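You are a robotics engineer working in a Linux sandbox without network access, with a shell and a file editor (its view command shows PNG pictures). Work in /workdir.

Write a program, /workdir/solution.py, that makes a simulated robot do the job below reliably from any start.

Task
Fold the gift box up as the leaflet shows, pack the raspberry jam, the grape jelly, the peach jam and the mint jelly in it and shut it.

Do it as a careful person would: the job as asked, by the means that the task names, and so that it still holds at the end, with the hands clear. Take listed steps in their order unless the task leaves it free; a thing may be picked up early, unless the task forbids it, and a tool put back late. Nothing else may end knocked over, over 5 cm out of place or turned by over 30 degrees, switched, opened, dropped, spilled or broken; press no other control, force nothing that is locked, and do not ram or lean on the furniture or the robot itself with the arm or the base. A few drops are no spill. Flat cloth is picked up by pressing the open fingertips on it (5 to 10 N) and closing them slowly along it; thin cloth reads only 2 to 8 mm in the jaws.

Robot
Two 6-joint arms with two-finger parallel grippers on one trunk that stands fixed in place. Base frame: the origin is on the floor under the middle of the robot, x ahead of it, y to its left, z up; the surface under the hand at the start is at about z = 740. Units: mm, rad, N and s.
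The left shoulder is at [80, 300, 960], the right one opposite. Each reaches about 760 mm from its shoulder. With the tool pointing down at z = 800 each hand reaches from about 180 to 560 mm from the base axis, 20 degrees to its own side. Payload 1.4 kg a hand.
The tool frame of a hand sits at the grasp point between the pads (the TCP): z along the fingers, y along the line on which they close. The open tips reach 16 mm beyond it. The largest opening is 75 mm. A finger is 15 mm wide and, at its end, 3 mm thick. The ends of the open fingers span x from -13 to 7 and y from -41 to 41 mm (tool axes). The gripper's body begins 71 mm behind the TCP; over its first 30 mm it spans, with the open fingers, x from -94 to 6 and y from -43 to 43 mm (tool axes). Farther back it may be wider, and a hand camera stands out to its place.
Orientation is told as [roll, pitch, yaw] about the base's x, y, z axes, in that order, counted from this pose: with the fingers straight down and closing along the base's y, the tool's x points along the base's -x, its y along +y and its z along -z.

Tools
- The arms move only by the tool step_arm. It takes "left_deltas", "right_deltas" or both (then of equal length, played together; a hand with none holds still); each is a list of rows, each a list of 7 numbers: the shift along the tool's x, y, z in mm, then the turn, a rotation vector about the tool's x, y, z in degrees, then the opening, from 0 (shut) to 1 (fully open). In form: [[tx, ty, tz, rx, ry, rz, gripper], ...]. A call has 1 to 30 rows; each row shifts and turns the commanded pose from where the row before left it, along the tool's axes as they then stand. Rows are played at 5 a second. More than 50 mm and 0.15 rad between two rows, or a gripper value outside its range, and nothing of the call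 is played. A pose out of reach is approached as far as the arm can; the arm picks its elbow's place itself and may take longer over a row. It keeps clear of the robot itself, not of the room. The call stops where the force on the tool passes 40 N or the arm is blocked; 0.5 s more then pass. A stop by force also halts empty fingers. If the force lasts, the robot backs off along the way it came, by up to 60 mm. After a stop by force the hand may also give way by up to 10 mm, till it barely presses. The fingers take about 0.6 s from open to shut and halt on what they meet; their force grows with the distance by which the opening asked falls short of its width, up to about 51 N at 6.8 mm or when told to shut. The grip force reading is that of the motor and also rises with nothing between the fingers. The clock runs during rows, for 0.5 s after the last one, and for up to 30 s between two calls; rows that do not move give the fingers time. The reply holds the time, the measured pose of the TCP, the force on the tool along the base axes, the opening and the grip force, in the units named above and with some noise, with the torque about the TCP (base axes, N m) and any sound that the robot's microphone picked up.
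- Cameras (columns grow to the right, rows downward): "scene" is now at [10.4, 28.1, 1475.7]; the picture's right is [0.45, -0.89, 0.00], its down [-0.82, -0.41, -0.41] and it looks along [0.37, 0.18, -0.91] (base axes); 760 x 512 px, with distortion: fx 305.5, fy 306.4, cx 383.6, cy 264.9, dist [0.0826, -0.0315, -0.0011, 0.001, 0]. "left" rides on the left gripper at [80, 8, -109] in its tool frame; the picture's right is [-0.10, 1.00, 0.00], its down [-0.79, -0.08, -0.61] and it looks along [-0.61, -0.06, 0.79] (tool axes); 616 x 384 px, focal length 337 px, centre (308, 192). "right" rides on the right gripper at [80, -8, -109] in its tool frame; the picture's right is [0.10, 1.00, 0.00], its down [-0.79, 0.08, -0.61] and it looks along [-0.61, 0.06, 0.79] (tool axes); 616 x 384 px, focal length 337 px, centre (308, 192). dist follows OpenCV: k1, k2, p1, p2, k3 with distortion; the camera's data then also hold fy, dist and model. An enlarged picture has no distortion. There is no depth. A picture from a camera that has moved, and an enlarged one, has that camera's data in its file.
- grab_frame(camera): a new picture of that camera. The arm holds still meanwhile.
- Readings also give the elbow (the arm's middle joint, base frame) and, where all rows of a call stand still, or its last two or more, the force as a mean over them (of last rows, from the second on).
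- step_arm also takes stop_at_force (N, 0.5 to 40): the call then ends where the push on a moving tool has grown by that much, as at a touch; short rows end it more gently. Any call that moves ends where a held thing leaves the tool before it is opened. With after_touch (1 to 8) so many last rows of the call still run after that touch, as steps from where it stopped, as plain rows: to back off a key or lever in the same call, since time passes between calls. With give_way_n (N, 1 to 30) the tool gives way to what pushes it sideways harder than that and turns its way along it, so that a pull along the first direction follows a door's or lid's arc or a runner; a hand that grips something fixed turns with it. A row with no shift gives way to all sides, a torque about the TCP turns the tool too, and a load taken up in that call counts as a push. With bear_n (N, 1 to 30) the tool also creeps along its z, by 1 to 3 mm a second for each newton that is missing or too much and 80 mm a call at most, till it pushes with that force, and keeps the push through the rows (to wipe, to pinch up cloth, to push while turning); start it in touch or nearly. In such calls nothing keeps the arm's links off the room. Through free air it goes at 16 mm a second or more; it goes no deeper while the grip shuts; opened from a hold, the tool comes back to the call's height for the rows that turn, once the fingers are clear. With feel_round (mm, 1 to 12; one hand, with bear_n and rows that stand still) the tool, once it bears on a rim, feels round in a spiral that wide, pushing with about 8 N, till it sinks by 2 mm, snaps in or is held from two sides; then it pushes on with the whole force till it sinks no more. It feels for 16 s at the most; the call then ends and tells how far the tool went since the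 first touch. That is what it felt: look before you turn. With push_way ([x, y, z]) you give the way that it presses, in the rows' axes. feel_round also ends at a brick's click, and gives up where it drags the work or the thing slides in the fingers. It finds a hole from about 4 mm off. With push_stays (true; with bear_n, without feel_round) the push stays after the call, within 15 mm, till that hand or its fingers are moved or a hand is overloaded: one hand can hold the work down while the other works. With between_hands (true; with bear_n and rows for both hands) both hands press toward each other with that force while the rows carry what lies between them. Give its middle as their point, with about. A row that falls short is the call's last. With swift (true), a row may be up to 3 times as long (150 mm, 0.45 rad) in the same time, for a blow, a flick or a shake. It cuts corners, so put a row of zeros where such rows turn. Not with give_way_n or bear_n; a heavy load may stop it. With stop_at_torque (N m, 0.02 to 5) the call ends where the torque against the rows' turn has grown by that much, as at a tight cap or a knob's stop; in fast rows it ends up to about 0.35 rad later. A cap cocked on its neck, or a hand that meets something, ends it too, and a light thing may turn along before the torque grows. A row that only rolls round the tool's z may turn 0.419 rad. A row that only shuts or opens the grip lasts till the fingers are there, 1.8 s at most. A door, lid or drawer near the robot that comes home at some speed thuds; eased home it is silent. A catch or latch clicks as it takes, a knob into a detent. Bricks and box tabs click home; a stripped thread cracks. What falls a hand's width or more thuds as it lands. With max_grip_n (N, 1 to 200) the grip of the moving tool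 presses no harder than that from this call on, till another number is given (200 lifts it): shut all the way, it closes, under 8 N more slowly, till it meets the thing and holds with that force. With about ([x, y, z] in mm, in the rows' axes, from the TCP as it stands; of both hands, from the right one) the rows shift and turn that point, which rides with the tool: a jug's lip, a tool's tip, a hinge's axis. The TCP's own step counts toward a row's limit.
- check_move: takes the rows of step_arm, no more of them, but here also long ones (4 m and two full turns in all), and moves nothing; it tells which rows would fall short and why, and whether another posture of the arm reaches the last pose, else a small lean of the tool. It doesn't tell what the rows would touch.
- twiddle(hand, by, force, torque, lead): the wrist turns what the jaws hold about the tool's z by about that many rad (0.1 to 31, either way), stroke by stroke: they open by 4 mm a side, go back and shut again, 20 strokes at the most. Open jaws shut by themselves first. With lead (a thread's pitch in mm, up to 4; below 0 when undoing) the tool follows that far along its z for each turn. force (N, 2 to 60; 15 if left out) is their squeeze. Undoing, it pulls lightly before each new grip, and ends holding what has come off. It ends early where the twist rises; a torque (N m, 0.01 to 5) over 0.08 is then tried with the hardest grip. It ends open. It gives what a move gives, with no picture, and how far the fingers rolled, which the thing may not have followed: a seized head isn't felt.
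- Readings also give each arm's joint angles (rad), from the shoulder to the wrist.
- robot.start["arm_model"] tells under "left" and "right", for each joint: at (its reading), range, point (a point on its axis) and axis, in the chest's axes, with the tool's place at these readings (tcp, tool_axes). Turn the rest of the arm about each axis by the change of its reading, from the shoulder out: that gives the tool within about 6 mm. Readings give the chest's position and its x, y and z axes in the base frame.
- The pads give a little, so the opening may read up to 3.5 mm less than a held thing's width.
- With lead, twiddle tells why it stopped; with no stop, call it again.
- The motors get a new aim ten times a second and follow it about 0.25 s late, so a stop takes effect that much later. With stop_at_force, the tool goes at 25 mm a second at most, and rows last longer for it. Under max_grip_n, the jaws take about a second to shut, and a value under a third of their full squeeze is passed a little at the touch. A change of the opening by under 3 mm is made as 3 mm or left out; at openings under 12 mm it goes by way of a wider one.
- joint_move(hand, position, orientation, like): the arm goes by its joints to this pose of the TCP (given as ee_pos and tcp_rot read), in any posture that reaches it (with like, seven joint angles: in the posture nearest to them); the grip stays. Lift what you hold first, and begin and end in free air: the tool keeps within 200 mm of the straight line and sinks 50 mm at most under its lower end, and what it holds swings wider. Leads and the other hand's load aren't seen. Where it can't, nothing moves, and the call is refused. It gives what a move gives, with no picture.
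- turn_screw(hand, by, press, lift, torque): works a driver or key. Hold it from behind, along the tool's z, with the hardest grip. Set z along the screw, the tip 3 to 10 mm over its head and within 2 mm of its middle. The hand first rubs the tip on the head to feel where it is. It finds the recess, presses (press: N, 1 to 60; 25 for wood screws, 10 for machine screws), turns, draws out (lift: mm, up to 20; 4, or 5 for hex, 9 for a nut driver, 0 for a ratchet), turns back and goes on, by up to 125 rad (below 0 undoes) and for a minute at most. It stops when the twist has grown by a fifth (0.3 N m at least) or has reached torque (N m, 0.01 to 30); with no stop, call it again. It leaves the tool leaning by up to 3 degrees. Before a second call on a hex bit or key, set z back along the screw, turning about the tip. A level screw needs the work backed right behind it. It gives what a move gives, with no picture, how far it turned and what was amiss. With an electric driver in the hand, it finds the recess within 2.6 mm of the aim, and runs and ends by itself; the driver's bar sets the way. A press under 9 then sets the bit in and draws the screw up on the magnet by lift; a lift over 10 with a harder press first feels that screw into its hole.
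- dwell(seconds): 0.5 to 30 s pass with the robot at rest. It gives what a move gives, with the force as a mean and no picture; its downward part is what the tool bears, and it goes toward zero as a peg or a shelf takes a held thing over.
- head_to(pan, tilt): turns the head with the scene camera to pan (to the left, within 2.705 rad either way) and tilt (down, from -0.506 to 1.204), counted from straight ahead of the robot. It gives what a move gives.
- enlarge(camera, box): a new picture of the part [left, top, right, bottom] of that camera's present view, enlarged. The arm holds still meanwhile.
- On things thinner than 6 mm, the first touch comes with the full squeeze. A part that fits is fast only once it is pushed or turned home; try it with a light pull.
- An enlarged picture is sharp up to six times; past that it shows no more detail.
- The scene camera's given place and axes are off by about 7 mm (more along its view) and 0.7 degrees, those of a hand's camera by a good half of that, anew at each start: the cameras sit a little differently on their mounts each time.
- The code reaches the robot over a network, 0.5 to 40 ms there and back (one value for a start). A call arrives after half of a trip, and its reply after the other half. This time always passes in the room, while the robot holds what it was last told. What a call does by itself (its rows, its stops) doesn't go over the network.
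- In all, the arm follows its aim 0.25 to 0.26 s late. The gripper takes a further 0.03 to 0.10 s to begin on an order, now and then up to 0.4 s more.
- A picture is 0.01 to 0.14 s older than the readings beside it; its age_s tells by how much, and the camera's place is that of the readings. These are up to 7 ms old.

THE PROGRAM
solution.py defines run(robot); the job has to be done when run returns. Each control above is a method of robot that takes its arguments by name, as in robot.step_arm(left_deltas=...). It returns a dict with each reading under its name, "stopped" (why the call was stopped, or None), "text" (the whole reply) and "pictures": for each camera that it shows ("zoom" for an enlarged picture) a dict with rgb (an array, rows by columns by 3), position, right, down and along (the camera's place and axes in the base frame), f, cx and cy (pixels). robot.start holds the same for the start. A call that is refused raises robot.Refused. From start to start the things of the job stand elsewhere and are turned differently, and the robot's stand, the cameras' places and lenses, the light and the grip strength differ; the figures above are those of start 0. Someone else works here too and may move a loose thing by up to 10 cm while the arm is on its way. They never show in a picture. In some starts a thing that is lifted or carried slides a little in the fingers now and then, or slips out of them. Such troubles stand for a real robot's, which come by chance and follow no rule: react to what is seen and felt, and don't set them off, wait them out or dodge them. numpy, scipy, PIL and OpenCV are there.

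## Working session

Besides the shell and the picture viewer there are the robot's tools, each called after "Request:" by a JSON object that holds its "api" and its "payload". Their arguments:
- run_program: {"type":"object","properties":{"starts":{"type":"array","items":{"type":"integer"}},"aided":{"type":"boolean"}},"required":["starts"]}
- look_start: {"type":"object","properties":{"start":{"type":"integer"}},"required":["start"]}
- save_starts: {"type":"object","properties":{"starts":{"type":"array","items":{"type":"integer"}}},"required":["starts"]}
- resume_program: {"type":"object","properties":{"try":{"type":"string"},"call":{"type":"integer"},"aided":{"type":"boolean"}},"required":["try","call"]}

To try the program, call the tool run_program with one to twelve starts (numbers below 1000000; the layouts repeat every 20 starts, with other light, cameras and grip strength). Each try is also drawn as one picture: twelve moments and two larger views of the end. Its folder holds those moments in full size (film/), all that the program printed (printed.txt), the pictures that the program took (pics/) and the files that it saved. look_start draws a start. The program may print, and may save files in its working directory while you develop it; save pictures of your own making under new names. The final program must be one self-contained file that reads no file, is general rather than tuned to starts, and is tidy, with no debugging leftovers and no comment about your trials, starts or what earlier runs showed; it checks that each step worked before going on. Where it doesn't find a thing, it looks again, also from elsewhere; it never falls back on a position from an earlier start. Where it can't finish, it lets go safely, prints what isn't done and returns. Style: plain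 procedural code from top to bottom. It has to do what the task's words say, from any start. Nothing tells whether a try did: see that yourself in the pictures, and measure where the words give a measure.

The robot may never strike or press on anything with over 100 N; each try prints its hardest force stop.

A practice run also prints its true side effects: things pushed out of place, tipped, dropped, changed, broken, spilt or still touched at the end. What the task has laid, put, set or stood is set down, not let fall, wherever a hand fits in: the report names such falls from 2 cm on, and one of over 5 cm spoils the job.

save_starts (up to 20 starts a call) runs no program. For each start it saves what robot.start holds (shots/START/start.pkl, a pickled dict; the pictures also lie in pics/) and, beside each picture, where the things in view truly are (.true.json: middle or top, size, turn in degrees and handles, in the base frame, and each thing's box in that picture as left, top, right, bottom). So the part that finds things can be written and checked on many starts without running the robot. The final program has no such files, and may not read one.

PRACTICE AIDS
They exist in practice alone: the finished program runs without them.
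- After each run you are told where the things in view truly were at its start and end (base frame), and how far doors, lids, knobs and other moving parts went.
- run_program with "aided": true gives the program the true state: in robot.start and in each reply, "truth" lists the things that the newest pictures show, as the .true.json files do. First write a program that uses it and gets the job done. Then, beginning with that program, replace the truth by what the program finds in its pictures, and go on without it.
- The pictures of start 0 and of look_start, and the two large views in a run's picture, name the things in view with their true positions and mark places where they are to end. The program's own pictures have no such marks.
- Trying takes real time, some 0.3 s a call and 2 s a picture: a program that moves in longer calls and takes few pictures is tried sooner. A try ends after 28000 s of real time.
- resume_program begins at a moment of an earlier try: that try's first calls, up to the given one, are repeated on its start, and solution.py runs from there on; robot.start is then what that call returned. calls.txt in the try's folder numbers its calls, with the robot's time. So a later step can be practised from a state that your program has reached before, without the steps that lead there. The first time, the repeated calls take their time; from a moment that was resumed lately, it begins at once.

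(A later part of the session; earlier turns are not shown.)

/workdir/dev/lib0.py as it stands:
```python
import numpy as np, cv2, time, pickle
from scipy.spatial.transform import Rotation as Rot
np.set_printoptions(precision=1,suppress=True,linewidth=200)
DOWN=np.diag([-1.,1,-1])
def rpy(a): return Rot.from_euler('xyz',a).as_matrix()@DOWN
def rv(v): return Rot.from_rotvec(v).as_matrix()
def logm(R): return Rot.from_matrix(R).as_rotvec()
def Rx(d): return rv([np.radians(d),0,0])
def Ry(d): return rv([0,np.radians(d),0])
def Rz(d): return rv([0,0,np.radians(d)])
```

View /tmp/a.png

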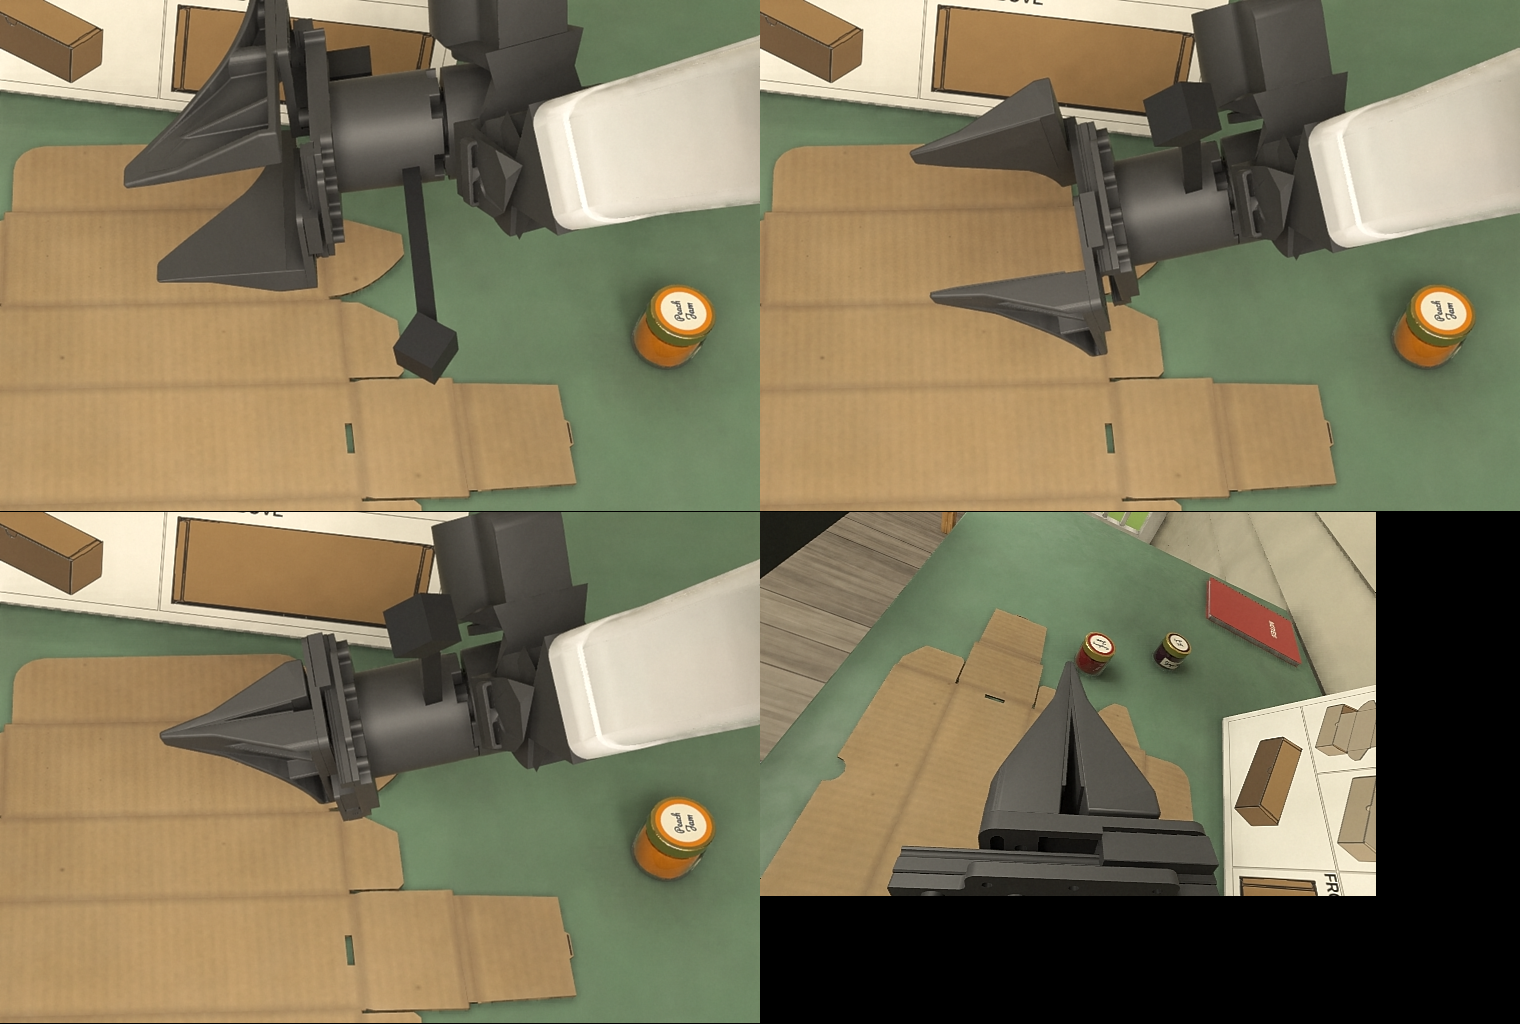

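```bash
cd /workdir; cat > dev/rect2.py <<'EOF'
import json,numpy as np,cv2
c=json.load(open('runs/001_start0/pics/006_zoom.json')); im=cv2.imread('runs/001_start0/pics/006_zoom.png')
def rect(th,c0,S,xr,yr):
    R=np.array([[np.cos(th),-np.sin(th),0],[np.sin(th),np.cos(th),0],[0,0,1]])
    ys=np.arange(yr[0],yr[1],-1/S); xs=np.arange(xr[0],xr[1],-1/S)
    Y,X=np.meshgrid(ys,xs)
    P=np.stack([X,Y,0*X],-1)@R.T+c0-np.array(c['position'])
    z=P@c['along']; u=c['cx']+c['f']*(P@c['right'])/z; v=c['cy']+c['f']*(P@c['down'])/z
    return cv2.remap(im,u.astype('f4'),v.astype('f4'),cv2.INTER_CUBIC)
th=np.radians(-12.8); R=np.array([[np.cos(th),-np.sin(th),0],[np.sin(th),np.cos(th),0],[0,0,1]])
c0=np.array([417,128,743.])+R@np.array([7.7,11.7,0]); th+=np.radians(0.95)
S=4
o=rect(th,c0,S,(260,-115),(30,-275))
o=np.clip(o*1.4,0,255).astype('u1')
g=o.copy()
for x in range(-110,260,10):
    cv2.line(g,(0,int((260-x)*S)),(2000,int((260-x)*S)),(255,255,255) if x%50==0 else (0,0,0)); cv2.putText(o,str(x),(2,int((260-x)*S)),0,.4,(255,255,255))
for y in range(-270,30,10):
    cv2.line(g,(int((30-y)*S),0),(int((30-y)*S),2000),(255,255,255) if y%50==0 else (0,0,0)); cv2.putText(o,str(-y),(int((30-y)*S),12),0,.4,(255,255,255))
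cv2.imwrite('/tmp/rect.png',cv2.addWeighted(o,.8,g,.2,0))
o=rect(th,c0,S,(280,-125),(290,-290)).astype(float)
m=((o[...,2]-o[...,1])>0).astype('u1')
cs,_=cv2.findContours(m,cv2.RETR_EXTERNAL,cv2.CHAIN_APPROX_NONE); k=max(cs,key=len)
a=cv2.approxPolyDP(k,3,True)[:,0]
print([(round(280-p[1]/S,1),round(290-p[0]/S,1)) for p in a.tolist()])
EOF
python3 dev/rect2.py
```

```text
[(35.5, 262.8), (11.8, 262.5), (8.2, 265.2), (-7.2, 265.2), (-13.2, 262.2), (-35.8, 261.8), (-37.0, 260.0), (-40.0, 193.5), (-44.0, 190.8), (-45.0, 157.8), (-46.2, 157.2), (-51.0, 160.0), (-85.5, 159.8), (-90.0, 158.8), (-105.8, 133.5), (-106.8, 123.5), (-108.8, 119.8), (-108.8, 12.5), (-107.8, 10.2), (-103.5, 9.0), (-100.2, 6.0), (-97.8, 0.0), (-98.5, -4.8), (-102.5, -9.8), (-108.0, -11.8), (-108.8, -13.2), (-108.5, -122.2), (-106.5, -124.2), (-105.8, -135.2), (-90.2, -159.8), (-50.0, -159.8), (-45.0, -156.8), (-44.5, -190.8), (-39.8, -194.2), (-40.2, -202.5), (-37.2, -260.2), (-35.8, -261.8), (-12.0, -261.8), (-8.2, -264.8), (8.2, -264.5), (12.2, -261.8), (36.8, -261.0), (39.8, -193.5), (43.2, -191.8), (44.2, -190.0), (44.2, -158.0), (45.2, -156.8), (48.5, -159.0), (53.2, -159.8), (90.5, -159.2), (106.0, -134.8), (107.2, -123.5), (110.8, -121.0), (114.2, -131.0), (121.2, -144.8), (136.8, -162.8), (145.5, -170.0), (163.0, -170.0), (165.8, -166.0), (182.8, -117.2), (184.5, -114.8), (190.5, -113.5), (191.5, -110.0), (193.8, -108.5), (228.2, -108.5), (237.8, -106.2), (245.8, -100.5), (249.2, -95.2), (251.2, -86.8), (251.8, 87.8), (248.5, 99.2), (244.2, 104.8), (236.5, 109.2), (228.8, 110.8), (194.0, 110.2), (191.8, 111.5), (190.5, 115.2), (184.8, 116.0), (165.8, 169.0), (163.2, 172.2), (147.2, 172.0), (135.5, 162.2), (119.5, 142.2), (111.0, 122.0), (107.5, 124.0), (105.5, 137.2), (90.5, 160.5), (51.0, 160.2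), (45.5, 156.5), (44.2, 162.2), (44.2, 190.5), (43.2, 192.2), (41.0, 192.5), (39.8, 194.0), (38.2, 232.8), (39.8, 235.5), (45.2, 237.2), (47.5, 239.5), (49.8, 239.5), (49.2, 241.0), (51.8, 240.0), (53.5, 241.5), (49.8, 241.8), (49.2, 243.0), (48.5, 240.0), (47.2, 241.2), (44.2, 240.8), (43.5, 239.2), (36.0, 240.2), (36.0, 238.5), (31.5, 238.8), (29.0, 236.5), (28.0, 238.0), (26.2, 236.8), (23.2, 237.0), (22.5, 234.8), (19.2, 233.2), (17.8, 233.8), (18.8, 232.5), (17.2, 230.2), (14.5, 230.2), (14.2, 228.8), (13.2, 229.2), (12.2, 227.5), (7.0, 224.8), (4.5, 225.8), (6.2, 229.0), (18.0, 240.5), (36.2, 256.0), (37.8, 258.5), (37.0, 261.8)]
```

View /tmp/rect.png

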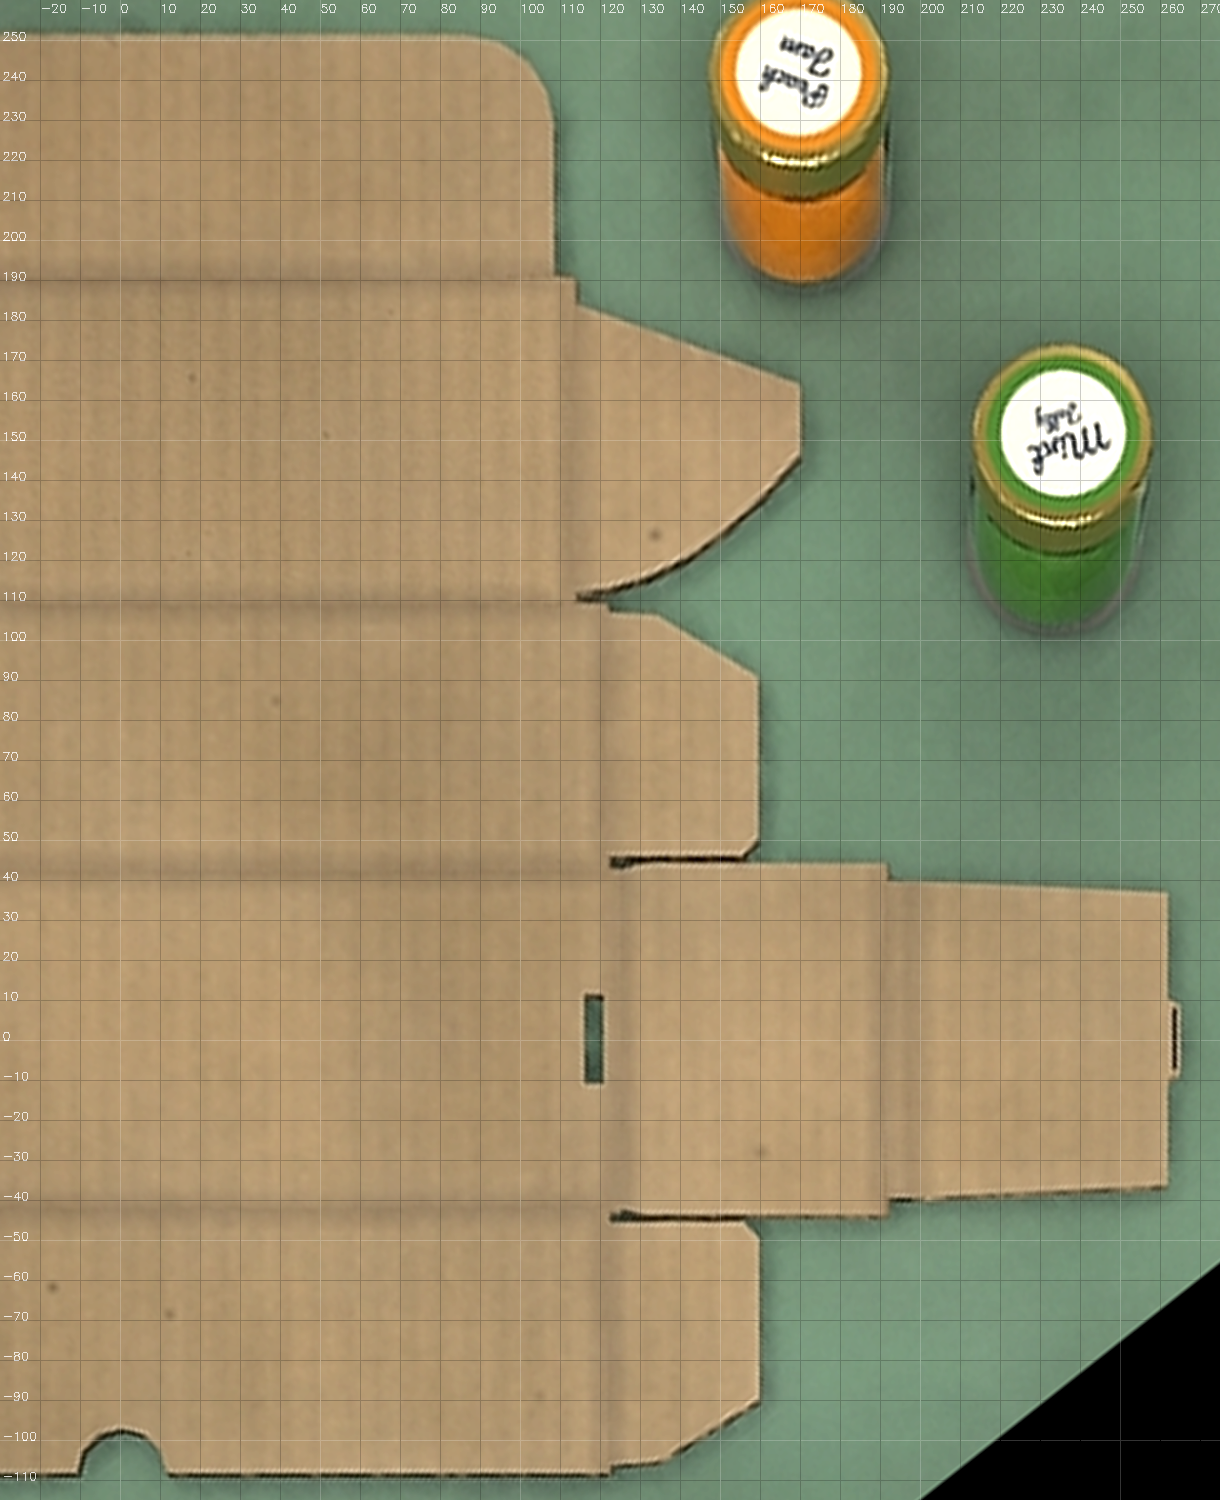

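```bash
cd /workdir; cat >> dev/lib0.py <<'EOF'

HANDS=('left','right')
JI=[0,1,3,4,5,6]
def T_(R=np.eye(3),p=(0,0,0)):
    T=np.eye(4); T[:3,:3]=R; T[:3,3]=p; return T
def inv(T):
    return T_(T[:3,:3].T,-T[:3,:3].T@T[:3,3])
def app(T,P): return np.asarray(P,float)@T[:3,:3].T+T[:3,3]
def unit(v): v=np.asarray(v,float); return v/np.linalg.norm(v)
def axrot(a,t):
    K=np.array([[0,-a[2],a[1]],[a[2],0,-a[0]],[-a[1],a[0],0]])
    return np.eye(3)+np.sin(t)*K+(1-np.cos(t))*(K@K)
class Kin:
    def __init__(s,start,h):
        m=start['arm_model'][h]; c=np.array([0,0,960.])
        s.q0=np.array(m['at'])[JI]; s.lim=np.array(m['range'])[JI]
        s.pt=np.array(m['point'])[JI]+c; s.ax=np.array([unit(m['axis'][i]) for i in JI])
        U,_,V=np.linalg.svd(np.array(m['tool_axes']).T)
        s.T0=T_(U@V,np.array(m['tcp'])+c)
    def fk(s,q,full=False):
        R=np.eye(3); p=np.zeros(3); P=[];A=[];L=[]
        for i in range(6):
            P.append(R@s.pt[i]+p); A.append(R@s.ax[i])
            Ri=axrot(s.ax[i],q[i]-s.q0[i]); p=p+R@(s.pt[i]-Ri@s.pt[i]); R=R@Ri
            L.append(T_(R,p))
        T=T_(R,p)@s.T0
        return (T,np.array(P),np.array(A),L) if full else T
    def jac(s,q):
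        T,P,A,_=s.fk(q,True)
        return T,np.vstack([np.cross(A,T[:3,3]-P).T,A.T])
    def ik(s,T,q=None,it=40):
        q=(s.q0 if q is None else q).copy(); W=np.array([1,1,1,150,150,150.])
        for _ in range(it):
            Tq,J=s.jac(q); e=np.r_[T[:3,3]-Tq[:3,3],logm(T[:3,:3]@Tq[:3,:3].T)]*W
            if np.linalg.norm(e)<0.05: break
            J=J*W[:,None]; d=np.linalg.solve(J.T@J+9*np.eye(6),J.T@e)
            q=np.clip(q+d*min(1,0.4/np.abs(d).max()),s.lim[:,0],s.lim[:,1])
        return q,np.linalg.norm(e)
    def margin(s,q): return np.minimum(q-s.lim[:,0],s.lim[:,1]-q)
def read_pose(r,h): return T_(rpy(r[h+'_tcp_rot']),r[h+'_ee_pos'])
def read_q(r,h): return np.array(r[h+'_joint angles'])[JI]
HALF=[(-95.8,0),(-96.6,4),(-98.8,7.4),(-102.2,9.7),(-106.2,10.5),(-106.2,121.3),(-104.5,121.3),(-104,132.5),(-88.8,157.5),(-48.8,157.5),(-45,154),(-43.3,154),(-43.3,189.5),(-39.5,189.5),(-36.3,258.3),(-9,258.3),(-8,261.3),(8,261.3),(9,258.3),(36.3,258.3),(39.5,189.5),(43.3,189.5),(43.3,154),(45,154),(48.8,157.5),(88.8,157.5),(104,132.5),(104.5,121.3),(109,121.3),(112.5,131),(120,143.5),(131,156),(142.5,168.5),(160.5,168.5),(180,113.3),(186.5,113.3),(186.5,108),(224,108),(234,105.5),(241,99),(244.5,90),(245,84)]
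OUTLINE=np.array(HALF+[(x,-y) for x,y in HALF[:0:-1]],float)
EOF
cat > dev/x_cal.py <<'EOF'
def run(robot):
    r=robot.start; K={h:Kin(r,h) for h in HANDS}
    cmd={h:read_pose(r,h) for h in HANDS}
    def rows(h,T,g,n):
        T0=cmd[h]; out=[]; w=logm(T0[:3,:3].T@T[:3,:3])/n
        for i in range(n):
            Ri=T0[:3,:3]@rv(w*i)
            out.append(list(Ri.T@(T[:3,3]-T0[:3,3])/n)+list(np.degrees(w))+[g])
        cmd[h]=T
        return [[float(x) for x in o] for o in out]
    def go(h,T,g=1):
        n=int(max(3,np.linalg.norm(T[:3,3]-cmd[h][:3,3])/35+1,np.linalg.norm(logm(T[:3,:3]@cmd[h][:3,:3].T))/0.13+1))
        return robot.step_arm(**{h+'_deltas':rows(h,T,g,n)})
    b=[t for t in r['truth'] if t['name']=='gift box'][0]; c=np.array(b['centre'])
    rng=np.random.default_rng(int(c[0])); data=[]
    for h,s in(('left',1),('right',-1)):
        go(h,T_(DOWN,[250,s*430,950]))
    r=robot.head_to(pan=0,tilt=1.1)
    r=robot.enlarge(camera='scene',box=[230,150,530,352]); data.append(('scene',r))
    for h,s in(('left',1),('right',-1)):
        k=0
        while k<14:
            R=Rx(rng.uniform(-45,15)*s)@Ry(rng.uniform(-30,25))@Rz(rng.uniform(-100,50)*s)@DOWN
            cam=app(T_(R),[80,0,-109]); al=R@[-.61,0,.79]
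            if al[2]>-0.6: continue
            aim=c+[rng.uniform(-20,60),s*rng.uniform(0,120),0]
            p=aim-unit(al+0.25*R@[.79,0,.61])*rng.uniform(260,340)-cam
            T=T_(R,p); q,e=K[h].ik(T)
            if e>1 or K[h].margin(q).min()<0.15 or p[2]<850 or p[0]<200 or p[1]*s<-60: continue
            k+=1
            m=go(h,T,0); r=robot.grab_frame(camera=h); data.append((h,r,m))
            print(h,m['stopped'],np.array(m[h+'_ee_pos'])-p,app(inv(K[h].fk(read_q(m,h))),m[h+'_ee_pos']))
        go(h,T_(DOWN,[250,s*430,950]))
    pickle.dump((robot.start,data),open('cal.pkl','wb'))
EOF
cat dev/lib0.py dev/x_cal.py > solution.py
```

```text
(no output)
```

Request:
{"api": "run_program", "payload": {"starts": [2,4], "aided": true}}

```text
start 2: the program ran to its end; ended at 78 s after 62 calls; force stops 0; side effects: none; picture: runs/004_start2/film.png
truly, at the start (base frame, mm): gift box middle [384.0, -2.0, 741.0], turned -88.0 degrees; raspberry jam middle [479.0, 220.0, 761.0], turned -178.0 degrees; gift box inside top [388.0, -2.0, 743.0], turned -88.0 degrees; grape jelly middle [597.0, 288.0, 761.0], turned 22.0 degrees; peach jam middle [460.0, -335.0, 761.0], turned -1.0 degrees; mint jelly middle [593.0, -352.0, 761.0], turned -43.0 degrees; gift box left outer wall middle [379.0, 154.0, 741.0], turned to -0.0 degrees (shut 90.0, open 0.0); gift box left wall top middle [378.0, 190.0, 741.0], turned to -0.0 degrees (shut 90.0, open 0.0); gift box left front ear middle [308.0, 133.0, 741.0], turned to -0.0 degrees (shut 90.0, open 0.0); gift box left inner wall middle [377.0, 224.0, 741.0], turned to -0.0 degrees (shut 90.0, open 0.0); gift box left back ear middle [452.0, 138.0, 741.0], turned to 0.0 degrees (shut 90.0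, open 0.0); gift box right front ear middle [316.0, -142.0, 741.0], turned to -0.0 degrees (shut 90.0, open 0.0); gift box left lid wing middle [525.0, 137.0, 741.0], turned to 0.0 degrees (shut 90.0, open 0.0); gift box front wall middle [310.0, -4.0, 741.0], turned to -0.0 degrees (shut 90.0, open 0.0); gift box right outer wall middle [388.0, -158.0, 741.0], turned to -0.0 degrees (shut 90.0, open 0.0); gift box right wall top middle [389.0, -194.0, 741.0], turned to -0.0 degrees (shut 90.0, open 0.0)
truly, at the end (base frame, mm): gift box middle [384.0, -2.0, 741.0], turned -88.0 degrees; raspberry jam middle [479.0, 220.0, 761.0], turned -178.0 degrees; gift box inside top [388.0, -2.0, 743.0], turned -88.0 degrees; grape jelly middle [597.0, 288.0, 761.0], turned 22.0 degrees; peach jam middle [460.0, -335.0, 761.0], turned -1.0 degrees; mint jelly middle [593.0, -352.0, 761.0], turned -43.0 degrees; gift box right inner wall middle [390.0, -229.0, 741.0], turned to -0.0 degrees (shut 90.0, open 0.0); gift box left inner wall middle [377.0, 224.0, 741.0], turned to -0.0 degrees (shut 90.0, open 0.0); gift box right wall top middle [389.0, -194.0, 741.0], turned to -0.0 degrees (shut 90.0, open 0.0); gift box left wall top middle [378.0, 190.0, 741.0], turned to -0.0 degrees (shut 90.0, open 0.0); gift box right front ear middle [316.0, -142.0, 741.0], turned to -0.0 degrees (shut 90.0, open 0.0); gift box right outer wall middle [388.0, -158.0, 741.0], turned to -0.0 degrees (shut 90.0, open 0.0); gift box left front ear middle [308.0, 133.0, 741.0], turned to -0.0 degrees (shut 90.0, open 0.0); gift box left outer wall middle [379.0, 154.0, 741.0], turned to -0.0 degrees (shut 90.0, open 0.0); gift box right back ear middle [460.0, -138.0, 741.0], turned to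 0.0 degrees (shut 90.0, open 0.0); gift box left back ear middle [452.0, 138.0, 741.0], turned to 0.0 degrees (shut 90.0, open 0.0)
truly, parts that move: gift box left outer wall turns from 90 (shut) to 0 (open) degrees: -0 at the start, -0 to -0 on the way, -0 at the end; gift box left wall top turns from 90 (shut) to 0 (open) degrees: -0 at the start, -0 to -0 on the way, -0 at the end; gift box left front ear turns from 90 (shut) to 0 (open) degrees: -0 at the start, -0 to -0 on the way, -0 at the end; gift box left inner wall turns from 90 (shut) to 0 (open) degrees: -0 at the start, -0 to -0 on the way, -0 at the end; gift box left back ear turns from 90 (shut) to 0 (open) degrees: 0 at the start, 0 to 0 on the way, 0 at the end; gift box right front ear turns from 90 (shut) to 0 (open) degrees: -0 at the start, -0 to -0 on the way, -0 at the end; gift box left lid wing turns from 90 (shut) to 0 (open) degrees: 0 at the start, 0 to 0 on the way, 0 at the end; gift box front wall turns from 90 (shut) to 0 (open) degrees: -0 at the start, -0 to -0 on the way, -0 at the end
left None [-2.4  0.9 -0.9] [ 0.2 -0.1 -0.2]
left None [0.  0.9 0.5] [-0.2 -0.2 -0.2]
left None [-0.5 -0.1  0.5] [-0.  -0.2 -0.1]
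left None [ 0.3 -0.6 -0.8] [-0.1 -0.2 -0.1]
left None [1.1 0.9 0.8] [-0.1 -0.1  0. ]
left None [0.  0.2 1.1] [ 0.1  0.  -0.2]
left None [0.5 0.1 0.1] [-0.4  0.2 -0.2]
left None [-0.5  0.6  1.2] [ 0.1 -0.6 -0. ]
left None [-0.9 -0.3 -1. ] [-0.2  0.1 -0.3]
left None [-0.3  1.7 -0.4] [-0.1 -0.6 -0.4]
left None [-0.3 -0.5  1. ] [ 0.2 -0.3  0.2]
left None [0.8 0.6 0.4] [ 0.2 -0.2  0.1]
left None [-0.7  1.9 -0.7] [0.3 0.1 0.3]
left None [-0.8  0.1 -1.1] [ 0.5 -0.  -0.1]
right None [-1.   0.3  1.2] [-0.3  0.1 -0.4]
right None [-0.8  0.6 -0.2] [0.3 0.1 0.1]
right None [-0.2 -0.1 -0. ] [ 0.2  0.6 -0.4]
right None [-0.2  0.1 -0.1] [-0.1  0.1 -0.4]
right None [-0.2  1.8  1. ] [-0.   0.6 -0.6]
right None [ 0.4 -0.6 -0.7] [ 0.3 -0.5 -0.1]
right None [-1.3  1.   0.3] [-0.3  0.1 -0. ]
right None [-0.  -0.2  1.3] [-0.2  0.3 -0. ]
right None [-0.2  0.5  1.2] [-0.3  0.1 -0.2]
right None [-1.3  0.6  0.4] [-0.3 -0.1 -0.2]
right None [0.3 1.8 1.1] [-0.2  0.4 -0.3]
right None [-0.3 -0.9  1.4] [-0.2  0.2 -0.1]
right None [-0.4  0.4  0.4] [ 0.2  0.1 -0.1]
right None [-2.3 -0.6 -0.2] [-0.2 -0.  -0.5]

start 4: the program ran to its end; ended at 82 s after 62 calls; force stops 0; side effects: none; picture: runs/004_start4/film.png
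truly, at the start (base frame, mm): gift box middle [347.0, -50.0, 741.0], turned -102.0 degrees; raspberry jam middle [652.0, 272.0, 761.0], turned 135.0 degrees; gift box inside top [351.0, -51.0, 743.0], turned -102.0 degrees; grape jelly middle [526.0, 228.0, 761.0], turned 71.0 degrees; peach jam middle [519.0, -267.0, 761.0], turned 33.0 degrees; mint jelly middle [439.0, -284.0, 761.0], turned 109.0 degrees; gift box right inner wall middle [299.0, -272.0, 741.0], turned to -0.0 degrees (shut 90.0, open 0.0); gift box right wall top middle [306.0, -237.0, 741.0], turned to -0.0 degrees (shut 90.0, open 0.0); gift box right outer wall middle [314.0, -202.0, 741.0], turned to -0.0 degrees (shut 90.0, open 0.0); gift box left inner wall middle [396.0, 171.0, 741.0], turned to -0.0 degrees (shut 90.0, open 0.0); gift box right front ear middle [247.0, -169.0, 741.0], turned to -0.0 degrees (shut 90.0, open 0.0); gift box right back ear middle [388.0, -200.0, 741.0], turned to 0.0 degrees (shut 90.0, open 0.0); gift box left wall top middle [388.0, 137.0, 741.0], turned to -0.0 degrees (shut 90.0, open 0.0); gift box left front ear middle [306.0, 100.0, 741.0], turned to -0.0 degrees (shut 90.0, open 0.0); gift box right lid wing middle [460.0, -213.0, 741.0], turned to 0.0 degrees (shut 90.0, open 0.0); gift box left outer wall middle [381.0, 102.0, 741.0], turned to -0.0 degrees (shut 90.0, open 0.0)
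truly, at the end (base frame, mm): gift box middle [347.0, -50.0, 741.0], turned -102.0 degrees; raspberry jam middle [652.0, 272.0, 761.0], turned 135.0 degrees; gift box inside top [351.0, -51.0, 743.0], turned -102.0 degrees; grape jelly middle [526.0, 228.0, 761.0], turned 71.0 degrees; peach jam middle [519.0, -267.0, 761.0], turned 33.0 degrees; mint jelly middle [439.0, -284.0, 761.0], turned 109.0 degrees; gift box right inner wall middle [299.0, -272.0, 741.0], turned to -0.0 degrees (shut 90.0, open 0.0); gift box right wall top middle [306.0, -237.0, 741.0], turned to -0.0 degrees (shut 90.0, open 0.0); gift box right outer wall middle [314.0, -202.0, 741.0], turned to -0.0 degrees (shut 90.0, open 0.0); gift box right front ear middle [247.0, -169.0, 741.0], turned to -0.0 degrees (shut 90.0, open 0.0); gift box right back ear middle [388.0, -200.0, 741.0], turned to 0.0 degrees (shut 90.0, open 0.0); gift box left inner wall middle [396.0, 171.0, 741.0], turned to -0.0 degrees (shut 90.0, open 0.0); gift box right lid wing middle [460.0, -213.0, 741.0], turned to 0.0 degrees (shut 90.0, open 0.0); gift box left wall top middle [388.0, 137.0, 741.0], turned to -0.0 degrees (shut 90.0, open 0.0); gift box left front ear middle [306.0, 100.0, 741.0], turned to -0.0 degrees (shut 90.0, open 0.0); gift box left outer wall middle [381.0, 102.0, 741.0], turned to -0.0 degrees (shut 90.0, open 0.0)
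truly, parts that move: gift box right inner wall turns from 90 (shut) to 0 (open) degrees: -0 at the start, -0 to -0 on the way, -0 at the end; gift box right wall top turns from 90 (shut) to 0 (open) degrees: -0 at the start, -0 to -0 on the way, -0 at the end; gift box right outer wall turns from 90 (shut) to 0 (open) degrees: -0 at the start, -0 to -0 on the way, -0 at the end; gift box left inner wall turns from 90 (shut) to 0 (open) degrees: -0 at the start, -0 to -0 on the way, -0 at the end; gift box right front ear turns from 90 (shut) to 0 (open) degrees: -0 at the start, -0 to -0 on the way, -0 at the end; gift box right back ear turns from 90 (shut) to 0 (open) degrees: 0 at the start, 0 to 0 on the way, 0 at the end; gift box left wall top turns from 90 (shut) to 0 (open) degrees: -0 at the start, -0 to -0 on the way, -0 at the end; gift box left front ear turns from 90 (shut) to 0 (open) degrees: -0 at the start, -0 to -0 on the way, -0 at the end
left None [-1.1  0.4 -0.6] [-0.1  0.1 -0.3]
left None [-1.6 -0.8  0.4] [0.6 0.  0.2]
left None [-0.4  0.1 -0.3] [-0.5  0.2 -0.3]
left None [-1.3  0.6 -0.8] [ 0.3 -0.4  0.1]
left None [ 0.2  1.  -0.4] [-0.2  0.1  0.1]
left None [-1.9  1.  -0.7] [-0.4 -0.1  0.1]
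left None [-0.5  1.7  1.4] [-0.4  0.3  0. ]
left None [-0.1 -0.9  0.2] [ 0.2 -0.1  0.2]
left None [-0.9 -0.3  0.7] [-0.1  0.3  0.8]
left None [-2.9 -0.2 -0.9] [-0.3  0.1  0.5]
left None [-0.8  0.3 -0.6] [ 0.1 -0.   0.1]
left None [-0.4  1.2  0.1] [-0.2  0.1  0.1]
left None [-0.1  0.4 -1.2] [ 0.3 -0.3  0. ]
left None [-0.6 -1.1  0.1] [ 0.2  0.3 -0.1]
right None [-0.8 -3.3  0.9] [0.2 0.2 0.2]
right None [-0.3 -0.6 -0.4] [-0.2  0.4 -0.3]
right None [ 0.8 -0.1 -0.6] [-0.3  0.  -0.2]
right None [-0.7  0.3  0.1] [ 0.3 -0.4 -0.3]
right None [ 0.4 -1.   1.2] [ 0.3 -0.   0.2]
right None [-0.3  0.8  0.2] [-0.3 -0.1 -0.2]
right None [-0.3 -0.7  1. ] [ 0.1  0.1 -0.1]
right None [0.3 0.2 0. ] [-0.  -0.3 -0.1]
right None [0.  1.3 1.3] [-0.2  0.  -0.4]
right None [-0.3  0.4  0.3] [0.2 0.1 0.4]
right None [-0.1  0.3  0.6] [-0.1  0.   0.1]
right None [0.5 0.4 1.2] [0.1 0.1 0. ]
right None [ 0.2 -0.1  0.3] [-0.1 -0.2  0.1]
right None [ 0.2 -0.3  0.1] [-0.  -0.3 -0.2]
```

```bash
cd /workdir; ls runs/004_start2 | head; cat > dev/calfit.py <<'EOF'
import sys; exec(open('dev/lib0.py').read())
from scipy.optimize import least_squares
from scipy.spatial import cKDTree
from scipy.ndimage import map_coordinates
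def camT(p): 
    U,_,V=np.linalg.svd(np.array([p['right'],p['down'],p['along']]).T); return T_(U@V,p['position'])
def proj(p,Tcb,P):
    Q=app(Tcb,P); return np.stack([p['cx']+p['f']*Q[:,0]/Q[:,2],p['cy']+p['f']*Q[:,1]/Q[:,2]],1)
def sample(step=2.):
    P=[];N=[]
    for a,b in zip(OUTLINE,np.roll(OUTLINE,-1,0)):
        L=np.linalg.norm(b-a); n=max(1,int(L/step)); d=(b-a)/L
        for t in (np.arange(n)+.5)/n: P.append(a+t*(b-a)); N.append([-d[1],d[0]])
    return np.array(P),np.array(N)
SP,SN=sample()
def fit(p,Tcb,show=None):
    im=p['rgb'].astype('f4'); f=(im[...,0]-im[...,1])/(im.sum(2)/3+10); f=cv2.GaussianBlur(f,(0,0),0.8)
    card=(f>0.08)&(im[...,1]>im[...,2]*1.15); green=(f<-0.08)
    k=np.ones((7,7),'u1')
    edge=(cv2.dilate(card.astype('u1'),k)>0)&(cv2.dilate(green.astype('u1'),k)>0)
    z=(f>0).astype('u1'); edge&=(z-cv2.erode(z,np.ones((3,3),'u1')))>0
    v,u=np.nonzero(edge); uv=np.c_[u,v][::3]+.5
    rays=np.c_[(uv[:,0]-p['cx'])/p['f'],(uv[:,1]-p['cy'])/p['f'],np.ones(len(uv))]
    tree=cKDTree(SP); Tbc=inv(Tcb)
    def mk(x): return T_(rv(x[:3]/300)@Tbc[:3,:3],Tbc[:3,3]+x[3:])
    def back(x):
        T=mk(x); d=rays@T[:3,:3].T; return (T[:3,3]+d*((2-T[2,3])/d[:,2])[:,None])[:,:2]
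    x=np.zeros(6)
    for sc in (20,10,6,4,2,1,1):
        for _ in range(3):
            d,i=tree.query(back(x)); ok=d<sc*3+2
            x=least_squares(lambda x:np.r_[((back(x)-SP[i])*SN[i]).sum(1)[ok],x*0.05],x,loss='cauchy',f_scale=sc/1.5).x
    Tbc=mk(x); x=np.zeros(6)
    for rng in(3,2):
        T=inv(mk(x)); C=mk(x)[:3,3]
        facing=((C[:2]-SP)*SN).sum(1)>0
        P=np.c_[SP,np.where(facing,0,3.)]
        a=proj(p,T,P); t=proj(p,T,P+np.c_[-SN[:,1],SN[:,0],0*SN[:,0]])-a; n=np.c_[t[:,1],-t[:,0]]; n/=np.linalg.norm(n,axis=1)[:,None]
        o=proj(p,T,P+np.c_[SN,0*SN[:,0]])-a; n*=np.sign((n*o).sum(1))[:,None]
        s=np.arange(-rng-3,rng+3.01,.25); U=a[:,None]+s[None,:,None]*n[:,None]-.5
        F=map_coordinates(f,[U[...,1],U[...,0]],order=1,cval=0)
        G=map_coordinates(im[...,1]-im[...,0],[U[...,1],U[...,0]],order=1,cval=0)
        ok=(F[:,:4].mean(1)>.08)&(F[:,-4:].mean(1)<-.08)
        lo=G[:,:4].mean(1);hi=G[:,-4:].mean(1)
        off=s[-1]+.125-np.clip((G-lo[:,None])/(hi-lo+1e-6)[:,None],0,1).sum(1)*.25
        tg=a+n*off[:,None]
        R=least_squares(lambda x:((proj(p,inv(mk(x)),P)-tg)*n).sum(1)[ok],x,loss='cauchy',f_scale=.5); x=R.x
    if show:
        o=cv2.resize(p['rgb'][...,::-1].copy(),None,fx=2,fy=2); cv2.polylines(o,[(proj(p,inv(mk(x)),np.c_[OUTLINE,3+0*OUTLINE[:,0]])*2*16-8).astype('i4')],True,(0,0,255),1,cv2.LINE_AA,4); cv2.imwrite(show,o)
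    return mk(x),ok.sum(),np.median(abs(R.fun)),(np.nonzero(ok)[0],R.fun)
if __name__=='__main__':
  for run in sys.argv[1:]:
    st,data=pickle.load(open(f'runs/{run}/cal.pkl','rb'))
    b=[t for t in st['truth'] if t['name']=='gift box'][0]; Twb=T_(Rz(b['yaw']+90),b['centre'][:2]+[740])
    out=[]
    for k,d in enumerate(data):
        p=list(d[1]['pictures'].values())[0]; Twc=camT(p)
        Tbc,n,m,_=fit(p,inv(Twc)@Twb,f'/tmp/f{k}.png'); Tt=Twb@Tbc
        if d[0]=='scene': print('scene',Tt[:3,3]-Twc[:3,3],np.degrees(logm(Tt[:3,:3]@Twc[:3,:3].T)),n,m); continue
        Tr=read_pose(d[2],d[0]); Tool=Tt@inv(Twc)@Tr
        print(d[0],'q',np.round(np.degrees(read_q(d[2],d[0]))),'dp',Tool[:3,3]-Tr[:3,3],'dR',np.degrees(logm(Tool[:3,:3]@Tr[:3,:3].T)),'dRtool',np.degrees(logm(Tr[:3,:3].T@Tool[:3,:3])),n,round(m,2))
        out.append((d[0],read_q(d[2],d[0]),Tr,Twc,Tt,n,m))
    pickle.dump((st,out),open(f'runs/{run}/calfit.pkl','wb'))
EOF
python3 dev/calfit.py 004_start4 004_start2
```

```text
cal.pkl
calls.txt
film
film.png
pics
printed.txt
solution.py
scene [ 1.8 -2.  -4. ] [-0.7  0.5  0. ] 843 0.22484337065963725
left q [ 14.  10. 115.  52.  62.  25.] dp [ 8.   3.3 -3.6] dR [0.8 3.1 1.8] dRtool [-1.   1.8 -3.1] 448 0.17
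left q [43. 27. 96. 52. 89. 38.] dp [ 9.4  6.4 -3. ] dR [2.  1.8 1.9] dRtool [-2.   1.8 -2. ] 361 0.24
left q [50. 37. 80. 59. 97. 25.] dp [10.2  6.2 -3.7] dR [2.  1.5 2.1] dRtool [-1.5  2.4 -1.8] 342 0.14
left q [34. 37. 71. 78. 85. 16.] dp [ 8.3  3.8 -2.7] dR [2.  1.3 2.4] dRtool [-1.2  1.7 -2.6] 411 0.18
left q [ 42.  48.  60.  78.  79. -50.] dp [ 1.2  1.5 -2.4] dR [2.3 2.1 2.4] dRtool [ 2.   1.7 -2.9] 286 0.15
left q [ 34.   8. 109.  58.  81.  22.] dp [ 7.2  3.7 -2.9] dR [1.7 2.3 1.9] dRtool [-1.3  2.2 -2.2] 601 0.21
left q [ 22.  14. 118.  35.  65.  35.] dp [ 8.6  4.9 -3.5] dR [1.2 3.2 2. ] dRtool [-1.6  1.6 -3.2] 410 0.22
left q [ 41.  35.  69.  72.  86. -38.] dp [ 1.4  2.3 -3.2] dR [1.7 2.3 2.2] dRtool [ 1.7  2.1 -2.4] 442 0.2
left q [43. 39. 70. 72. 96. 61.] dp [11.  10.2 -2.1] dR [2.1 1.6 2.1] dRtool [-2.6  1.  -1.8] 300 0.1
left q [ 52.  30.  88.  64. 100. 101.] dp [10.7 15.3 -3.2] dR [2.7 1.4 2.3] dRtool [-3.2 -1.1 -1.7] 310 0.17
left q [52. 35. 70. 70. 96. 32.] dp [11.   8.  -4.1] dR [2.3 1.4 2.1] dRtool [-1.9  2.1 -1.8] 443 0.2
left q [ 48.  15. 111.  38.  85. -50.] dp [-1.5  1.8 -6.3] dR [2.1 2.3 1.9] dRtool [ 2.1  2.1 -2.1] 302 0.1
left q [ 45.   8. 132.  12.  83.  72.] dp [12.4 11.9 -8.8] dR [2.1 2.4 2. ] dRtool [-3.   0.3 -2.2] 417 0.19
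left q [ 32.  31.  89.  63.  74. -65.] dp [-2.1 -0.5 -1.3] dR [1.7 2.6 2.1] dRtool [ 2.1  1.  -2.8] 384 0.18
right q [ 16.  35.  76.  79.  66. -11.] dp [-4.1 -1.2  6.1] dR [ 1.9 -3.1 -1. ] dRtool [-0.4 -3.7 -0.7] 467 0.19
right q [ 35.  12. 105.  55.  87. -58.] dp [-5.7  0.   8.4] dR [ 2.7 -2.2 -1.2] dRtool [ 2.4 -2.5  1.2] 395 0.14
right q [  3.   7. 122.  47.  66.  54.] dp [-2.3  2.4 14.4] dR [ 1.6 -3.3 -0.9] dRtool [-3.6 -1.  -0.5] 421 0.14
right q [ 48.  10. 114.  54. 104. -41.] dp [-10.2   3.6   5.7] dR [ 3.5 -1.8 -1.4] dRtool [ 1.4 -3.1  2.3] 359 0.13
right q [ 12.  22. 109.  52.  59.  12.] dp [-4.9 -0.4  9.6] dR [ 1.6 -3.  -0.9] dRtool [-1.7 -2.9 -1. ] 473 0.17
right q [ 20.  16. 110.  44.  77. -20.] dp [-5.7 -2.4  8.6] dR [ 2.3 -2.4 -1. ] dRtool [-0.  -3.5  0.5] 520 0.17
right q [ 14.  28.  88.  75.  69. -51.] dp [-1.1 -4.7  4.3] dR [ 1.7 -3.2 -1. ] dRtool [ 2.1 -3.  -0.5] 488 0.18
right q [ 21.   8. 124.  36.  76.  16.] dp [-6.5  2.4 11. ] dR [ 2.5 -2.7 -0.8] dRtool [-2.1 -3.1  0.2] 478 0.21
right q [ -1.  16. 108.  60.  66. -27.] dp [-3.6 -6.5  6.3] dR [ 1.2 -3.4 -1.3] dRtool [ 0.4 -3.8 -0.3] 548 0.15
right q [ 26.  21.  87.  73.  92. -23.] dp [-6.6  3.   6.3] dR [ 2.8 -2.7 -1.1] dRtool [ 0.1 -3.9  1.2] 530 0.15
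right q [ 23. -15. 142.  24.  84.  69.] dp [-8.6  7.4 18.1] dR [ 2.9 -2.9 -0.6] dRtool [-4.  -0.5  0.8] 430 0.18
right q [32. 22. 99. 59. 97.  4.] dp [-8.1  6.2  6.4] dR [ 3.3 -2.7 -1.4] dRtool [-1.7 -3.7  1.8] 510 0.23
right q [ 18.  17. 115.  37.  68.  59.] dp [-5.2  5.1 14.8] dR [ 2.2 -2.9 -0.7] dRtool [-3.6 -1.  -0.5] 331 0.17
right q [ 52.  14. 124.  24. 114. -37.] dp [-12.2   3.    7.2] dR [ 3.6 -1.2 -0.9] dRtool [ 0.9 -2.8  2.6] 317 0.09
scene [-2.6 -4.  -6.2] [-0.2 -0.2  0.4] 835 0.26834904753803346
left q [46. 27. 82. 67. 97. 65.] dp [ 5.7 -6.4 -6.4] dR [ 0.6 -2.5 -0. ] dRtool [ 0.2 -2.5  0. ] 469 0.19
left q [ 15.  24. 109.  33.  58.  59.] dp [ 5.8 -3.8 -5.5] dR [ 1.3 -1.8  0.4] dRtool [ 0.1 -2.2  0.8] 321 0.12
left q [ 44.  36.  83.  57. 107.  -9.] dp [ 1.9 -8.  -6.4] dR [ 0.4 -2.1  0. ] dRtool [-1.9 -1.  -0.2] 458 0.21
left q [ 41.  37.  80.  66. 106.  52.] dp [ 5.4 -6.8 -6.3] dR [ 0.8 -2.4 -0.1] dRtool [-0.4 -2.4 -0.4] 359 0.21
left q [ 18.  26. 100.  50.  67.   4.] dp [ 3.8 -6.7 -5. ] dR [ 1.1 -2.1  0.2] dRtool [-1.7 -1.6  0.6] 477 0.18
left q [ 39.  25.  99.  49. 103.   4.] dp [ 3.4 -8.  -5.5] dR [ 0.4 -2.3 -0.1] dRtool [-1.6 -1.6 -0. ] 440 0.21
left q [ 57.   1. 121.  44. 110. -45.] dp [-3.4 -8.5 -6.8] dR [ 0.  -2.5  0.4] dRtool [-2.5  0.6 -0.4] 356 0.12
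left q [ 13.  31. 109.  27.  51.  43.] dp [ 5.  -5.9 -6.2] dR [ 1.1 -2.1  0.1] dRtool [-0.3 -1.9  1.3] 269 0.11
left q [ 42.  40.  74.  67.  99. -28.] dp [-0.7 -7.6 -7.8] dR [ 0.3 -2.1  0.1] dRtool [-2.1 -0.4 -0.3] 399 0.21
left q [27. 48. 57. 77. 78.  9.] dp [ 2.9 -7.4 -8.2] dR [ 1.1 -2.2 -0.1] dRtool [-1.7 -1.7  0.4] 452 0.17
left q [ 18.  19.  95.  57.  80. -19.] dp [ 2.1 -6.6 -4.4] dR [ 0.9 -2.   0.3] dRtool [-2.  -1.   0.2] 550 0.19
left q [ 41.   2. 120.  45. 100.  21.] dp [ 4.  -9.  -3.6] dR [ 0.5 -2.4  0.1] dRtool [-1.3 -2.1  0.1] 627 0.15
left q [ 4. 46. 69. 78. 50. 19.] dp [ 2.3 -5.3 -9. ] dR [ 1.4 -2.2 -0.3] dRtool [-0.9 -2.1  1.2] 432 0.17
left q [ 36.  12. 119.  34.  87. -39.] dp [-2.4 -7.1 -1.9] dR [ 0.6 -2.   0.3] dRtool [-2.1  0.1  0.2] 257 0.11
right q [  8.  14. 107.  60.  61.  44.] dp [ 1.  -6.1  5.6] dR [-0.7  2.  -0.3] dRtool [1.5 1.  1.3] 468 0.21
right q [ 37.  29.  89.  58.  92. -20.] dp [  1.7 -13.3   5. ] dR [-1.5  2.3 -0.3] dRtool [-1.1  2.6  0.3] 456 0.2
right q [30. 26. 94. 58. 81. 76.] dp [ 0.2 -6.5  4.1] dR [-2.   1.6 -0.1] dRtool [ 2.5 -0.3  0.5] 404 0.21
right q [29. 25. 99. 47. 76. 78.] dp [-0.2 -6.3  2.7] dR [-1.9  1.9 -0.2] dRtool [ 2.6 -0.3  0.7] 440 0.19
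right q [21. 30. 91. 58. 82. 42.] dp [-0.5 -5.5  6.9] dR [-1.1  1.9 -0.3] dRtool [1.7 1.3 0.6] 331 0.13
right q [ 22.  -3. 146.   1.  70.  75.] dp [-0.8 -8.4 -2.9] dR [-1.2  2.2 -0.6] dRtool [ 2.3 -0.   1.2] 412 0.2
right q [ 41.  15. 103.  52.  90. -43.] dp [ 2.7 78.3 -2.6] dR [-12.7   1.8 -13. ] dRtool [ 1.3 14.4 11.2] 152 0.18
right q [ 45.  29.  86.  68. 106. -28.] dp [  4.1 -10.2   7.1] dR [-1.6  1.6 -0.2] dRtool [-1.   2.  -0.4] 478 0.2
right q [ 35.  26.  89.  62.  88. -51.] dp [  3.1 -13.3   4.9] dR [-1.8  2.4 -0.3] dRtool [-2.2  2.   0.4] 463 0.22
right q [ 30.  13. 108.  53.  89.  -9.] dp [ -0.6 -10.4   5. ] dR [-1.2  2.2  0. ] dRtool [-0.4  2.5  0. ] 632 0.22
right q [38. 27. 90. 60. 94. 14.] dp [ -0.  -10.8   5.3] dR [-1.5  1.7 -0. ] dRtool [ 0.7  2.2 -0.1] 544 0.18
right q [  9.  22. 112.  42.  61.  24.] dp [-0.3 -7.7  5.3] dR [-0.6  2.4 -0.4] dRtool [1.  1.7 1.5] 444 0.18
right q [ 13.  -6. 130.  40.  68.  67.] dp [-0.4 -6.6  2.5] dR [-0.9  2.2 -0.6] dRtool [2.  0.3 1.3] 415 0.17
right q [ 37.  22. 101.  51. 102. -36.] dp [  1.9 -12.    5.3] dR [-1.5  2.4 -0.4] dRtool [-1.9  2.2 -0.1] 457 0.19
```

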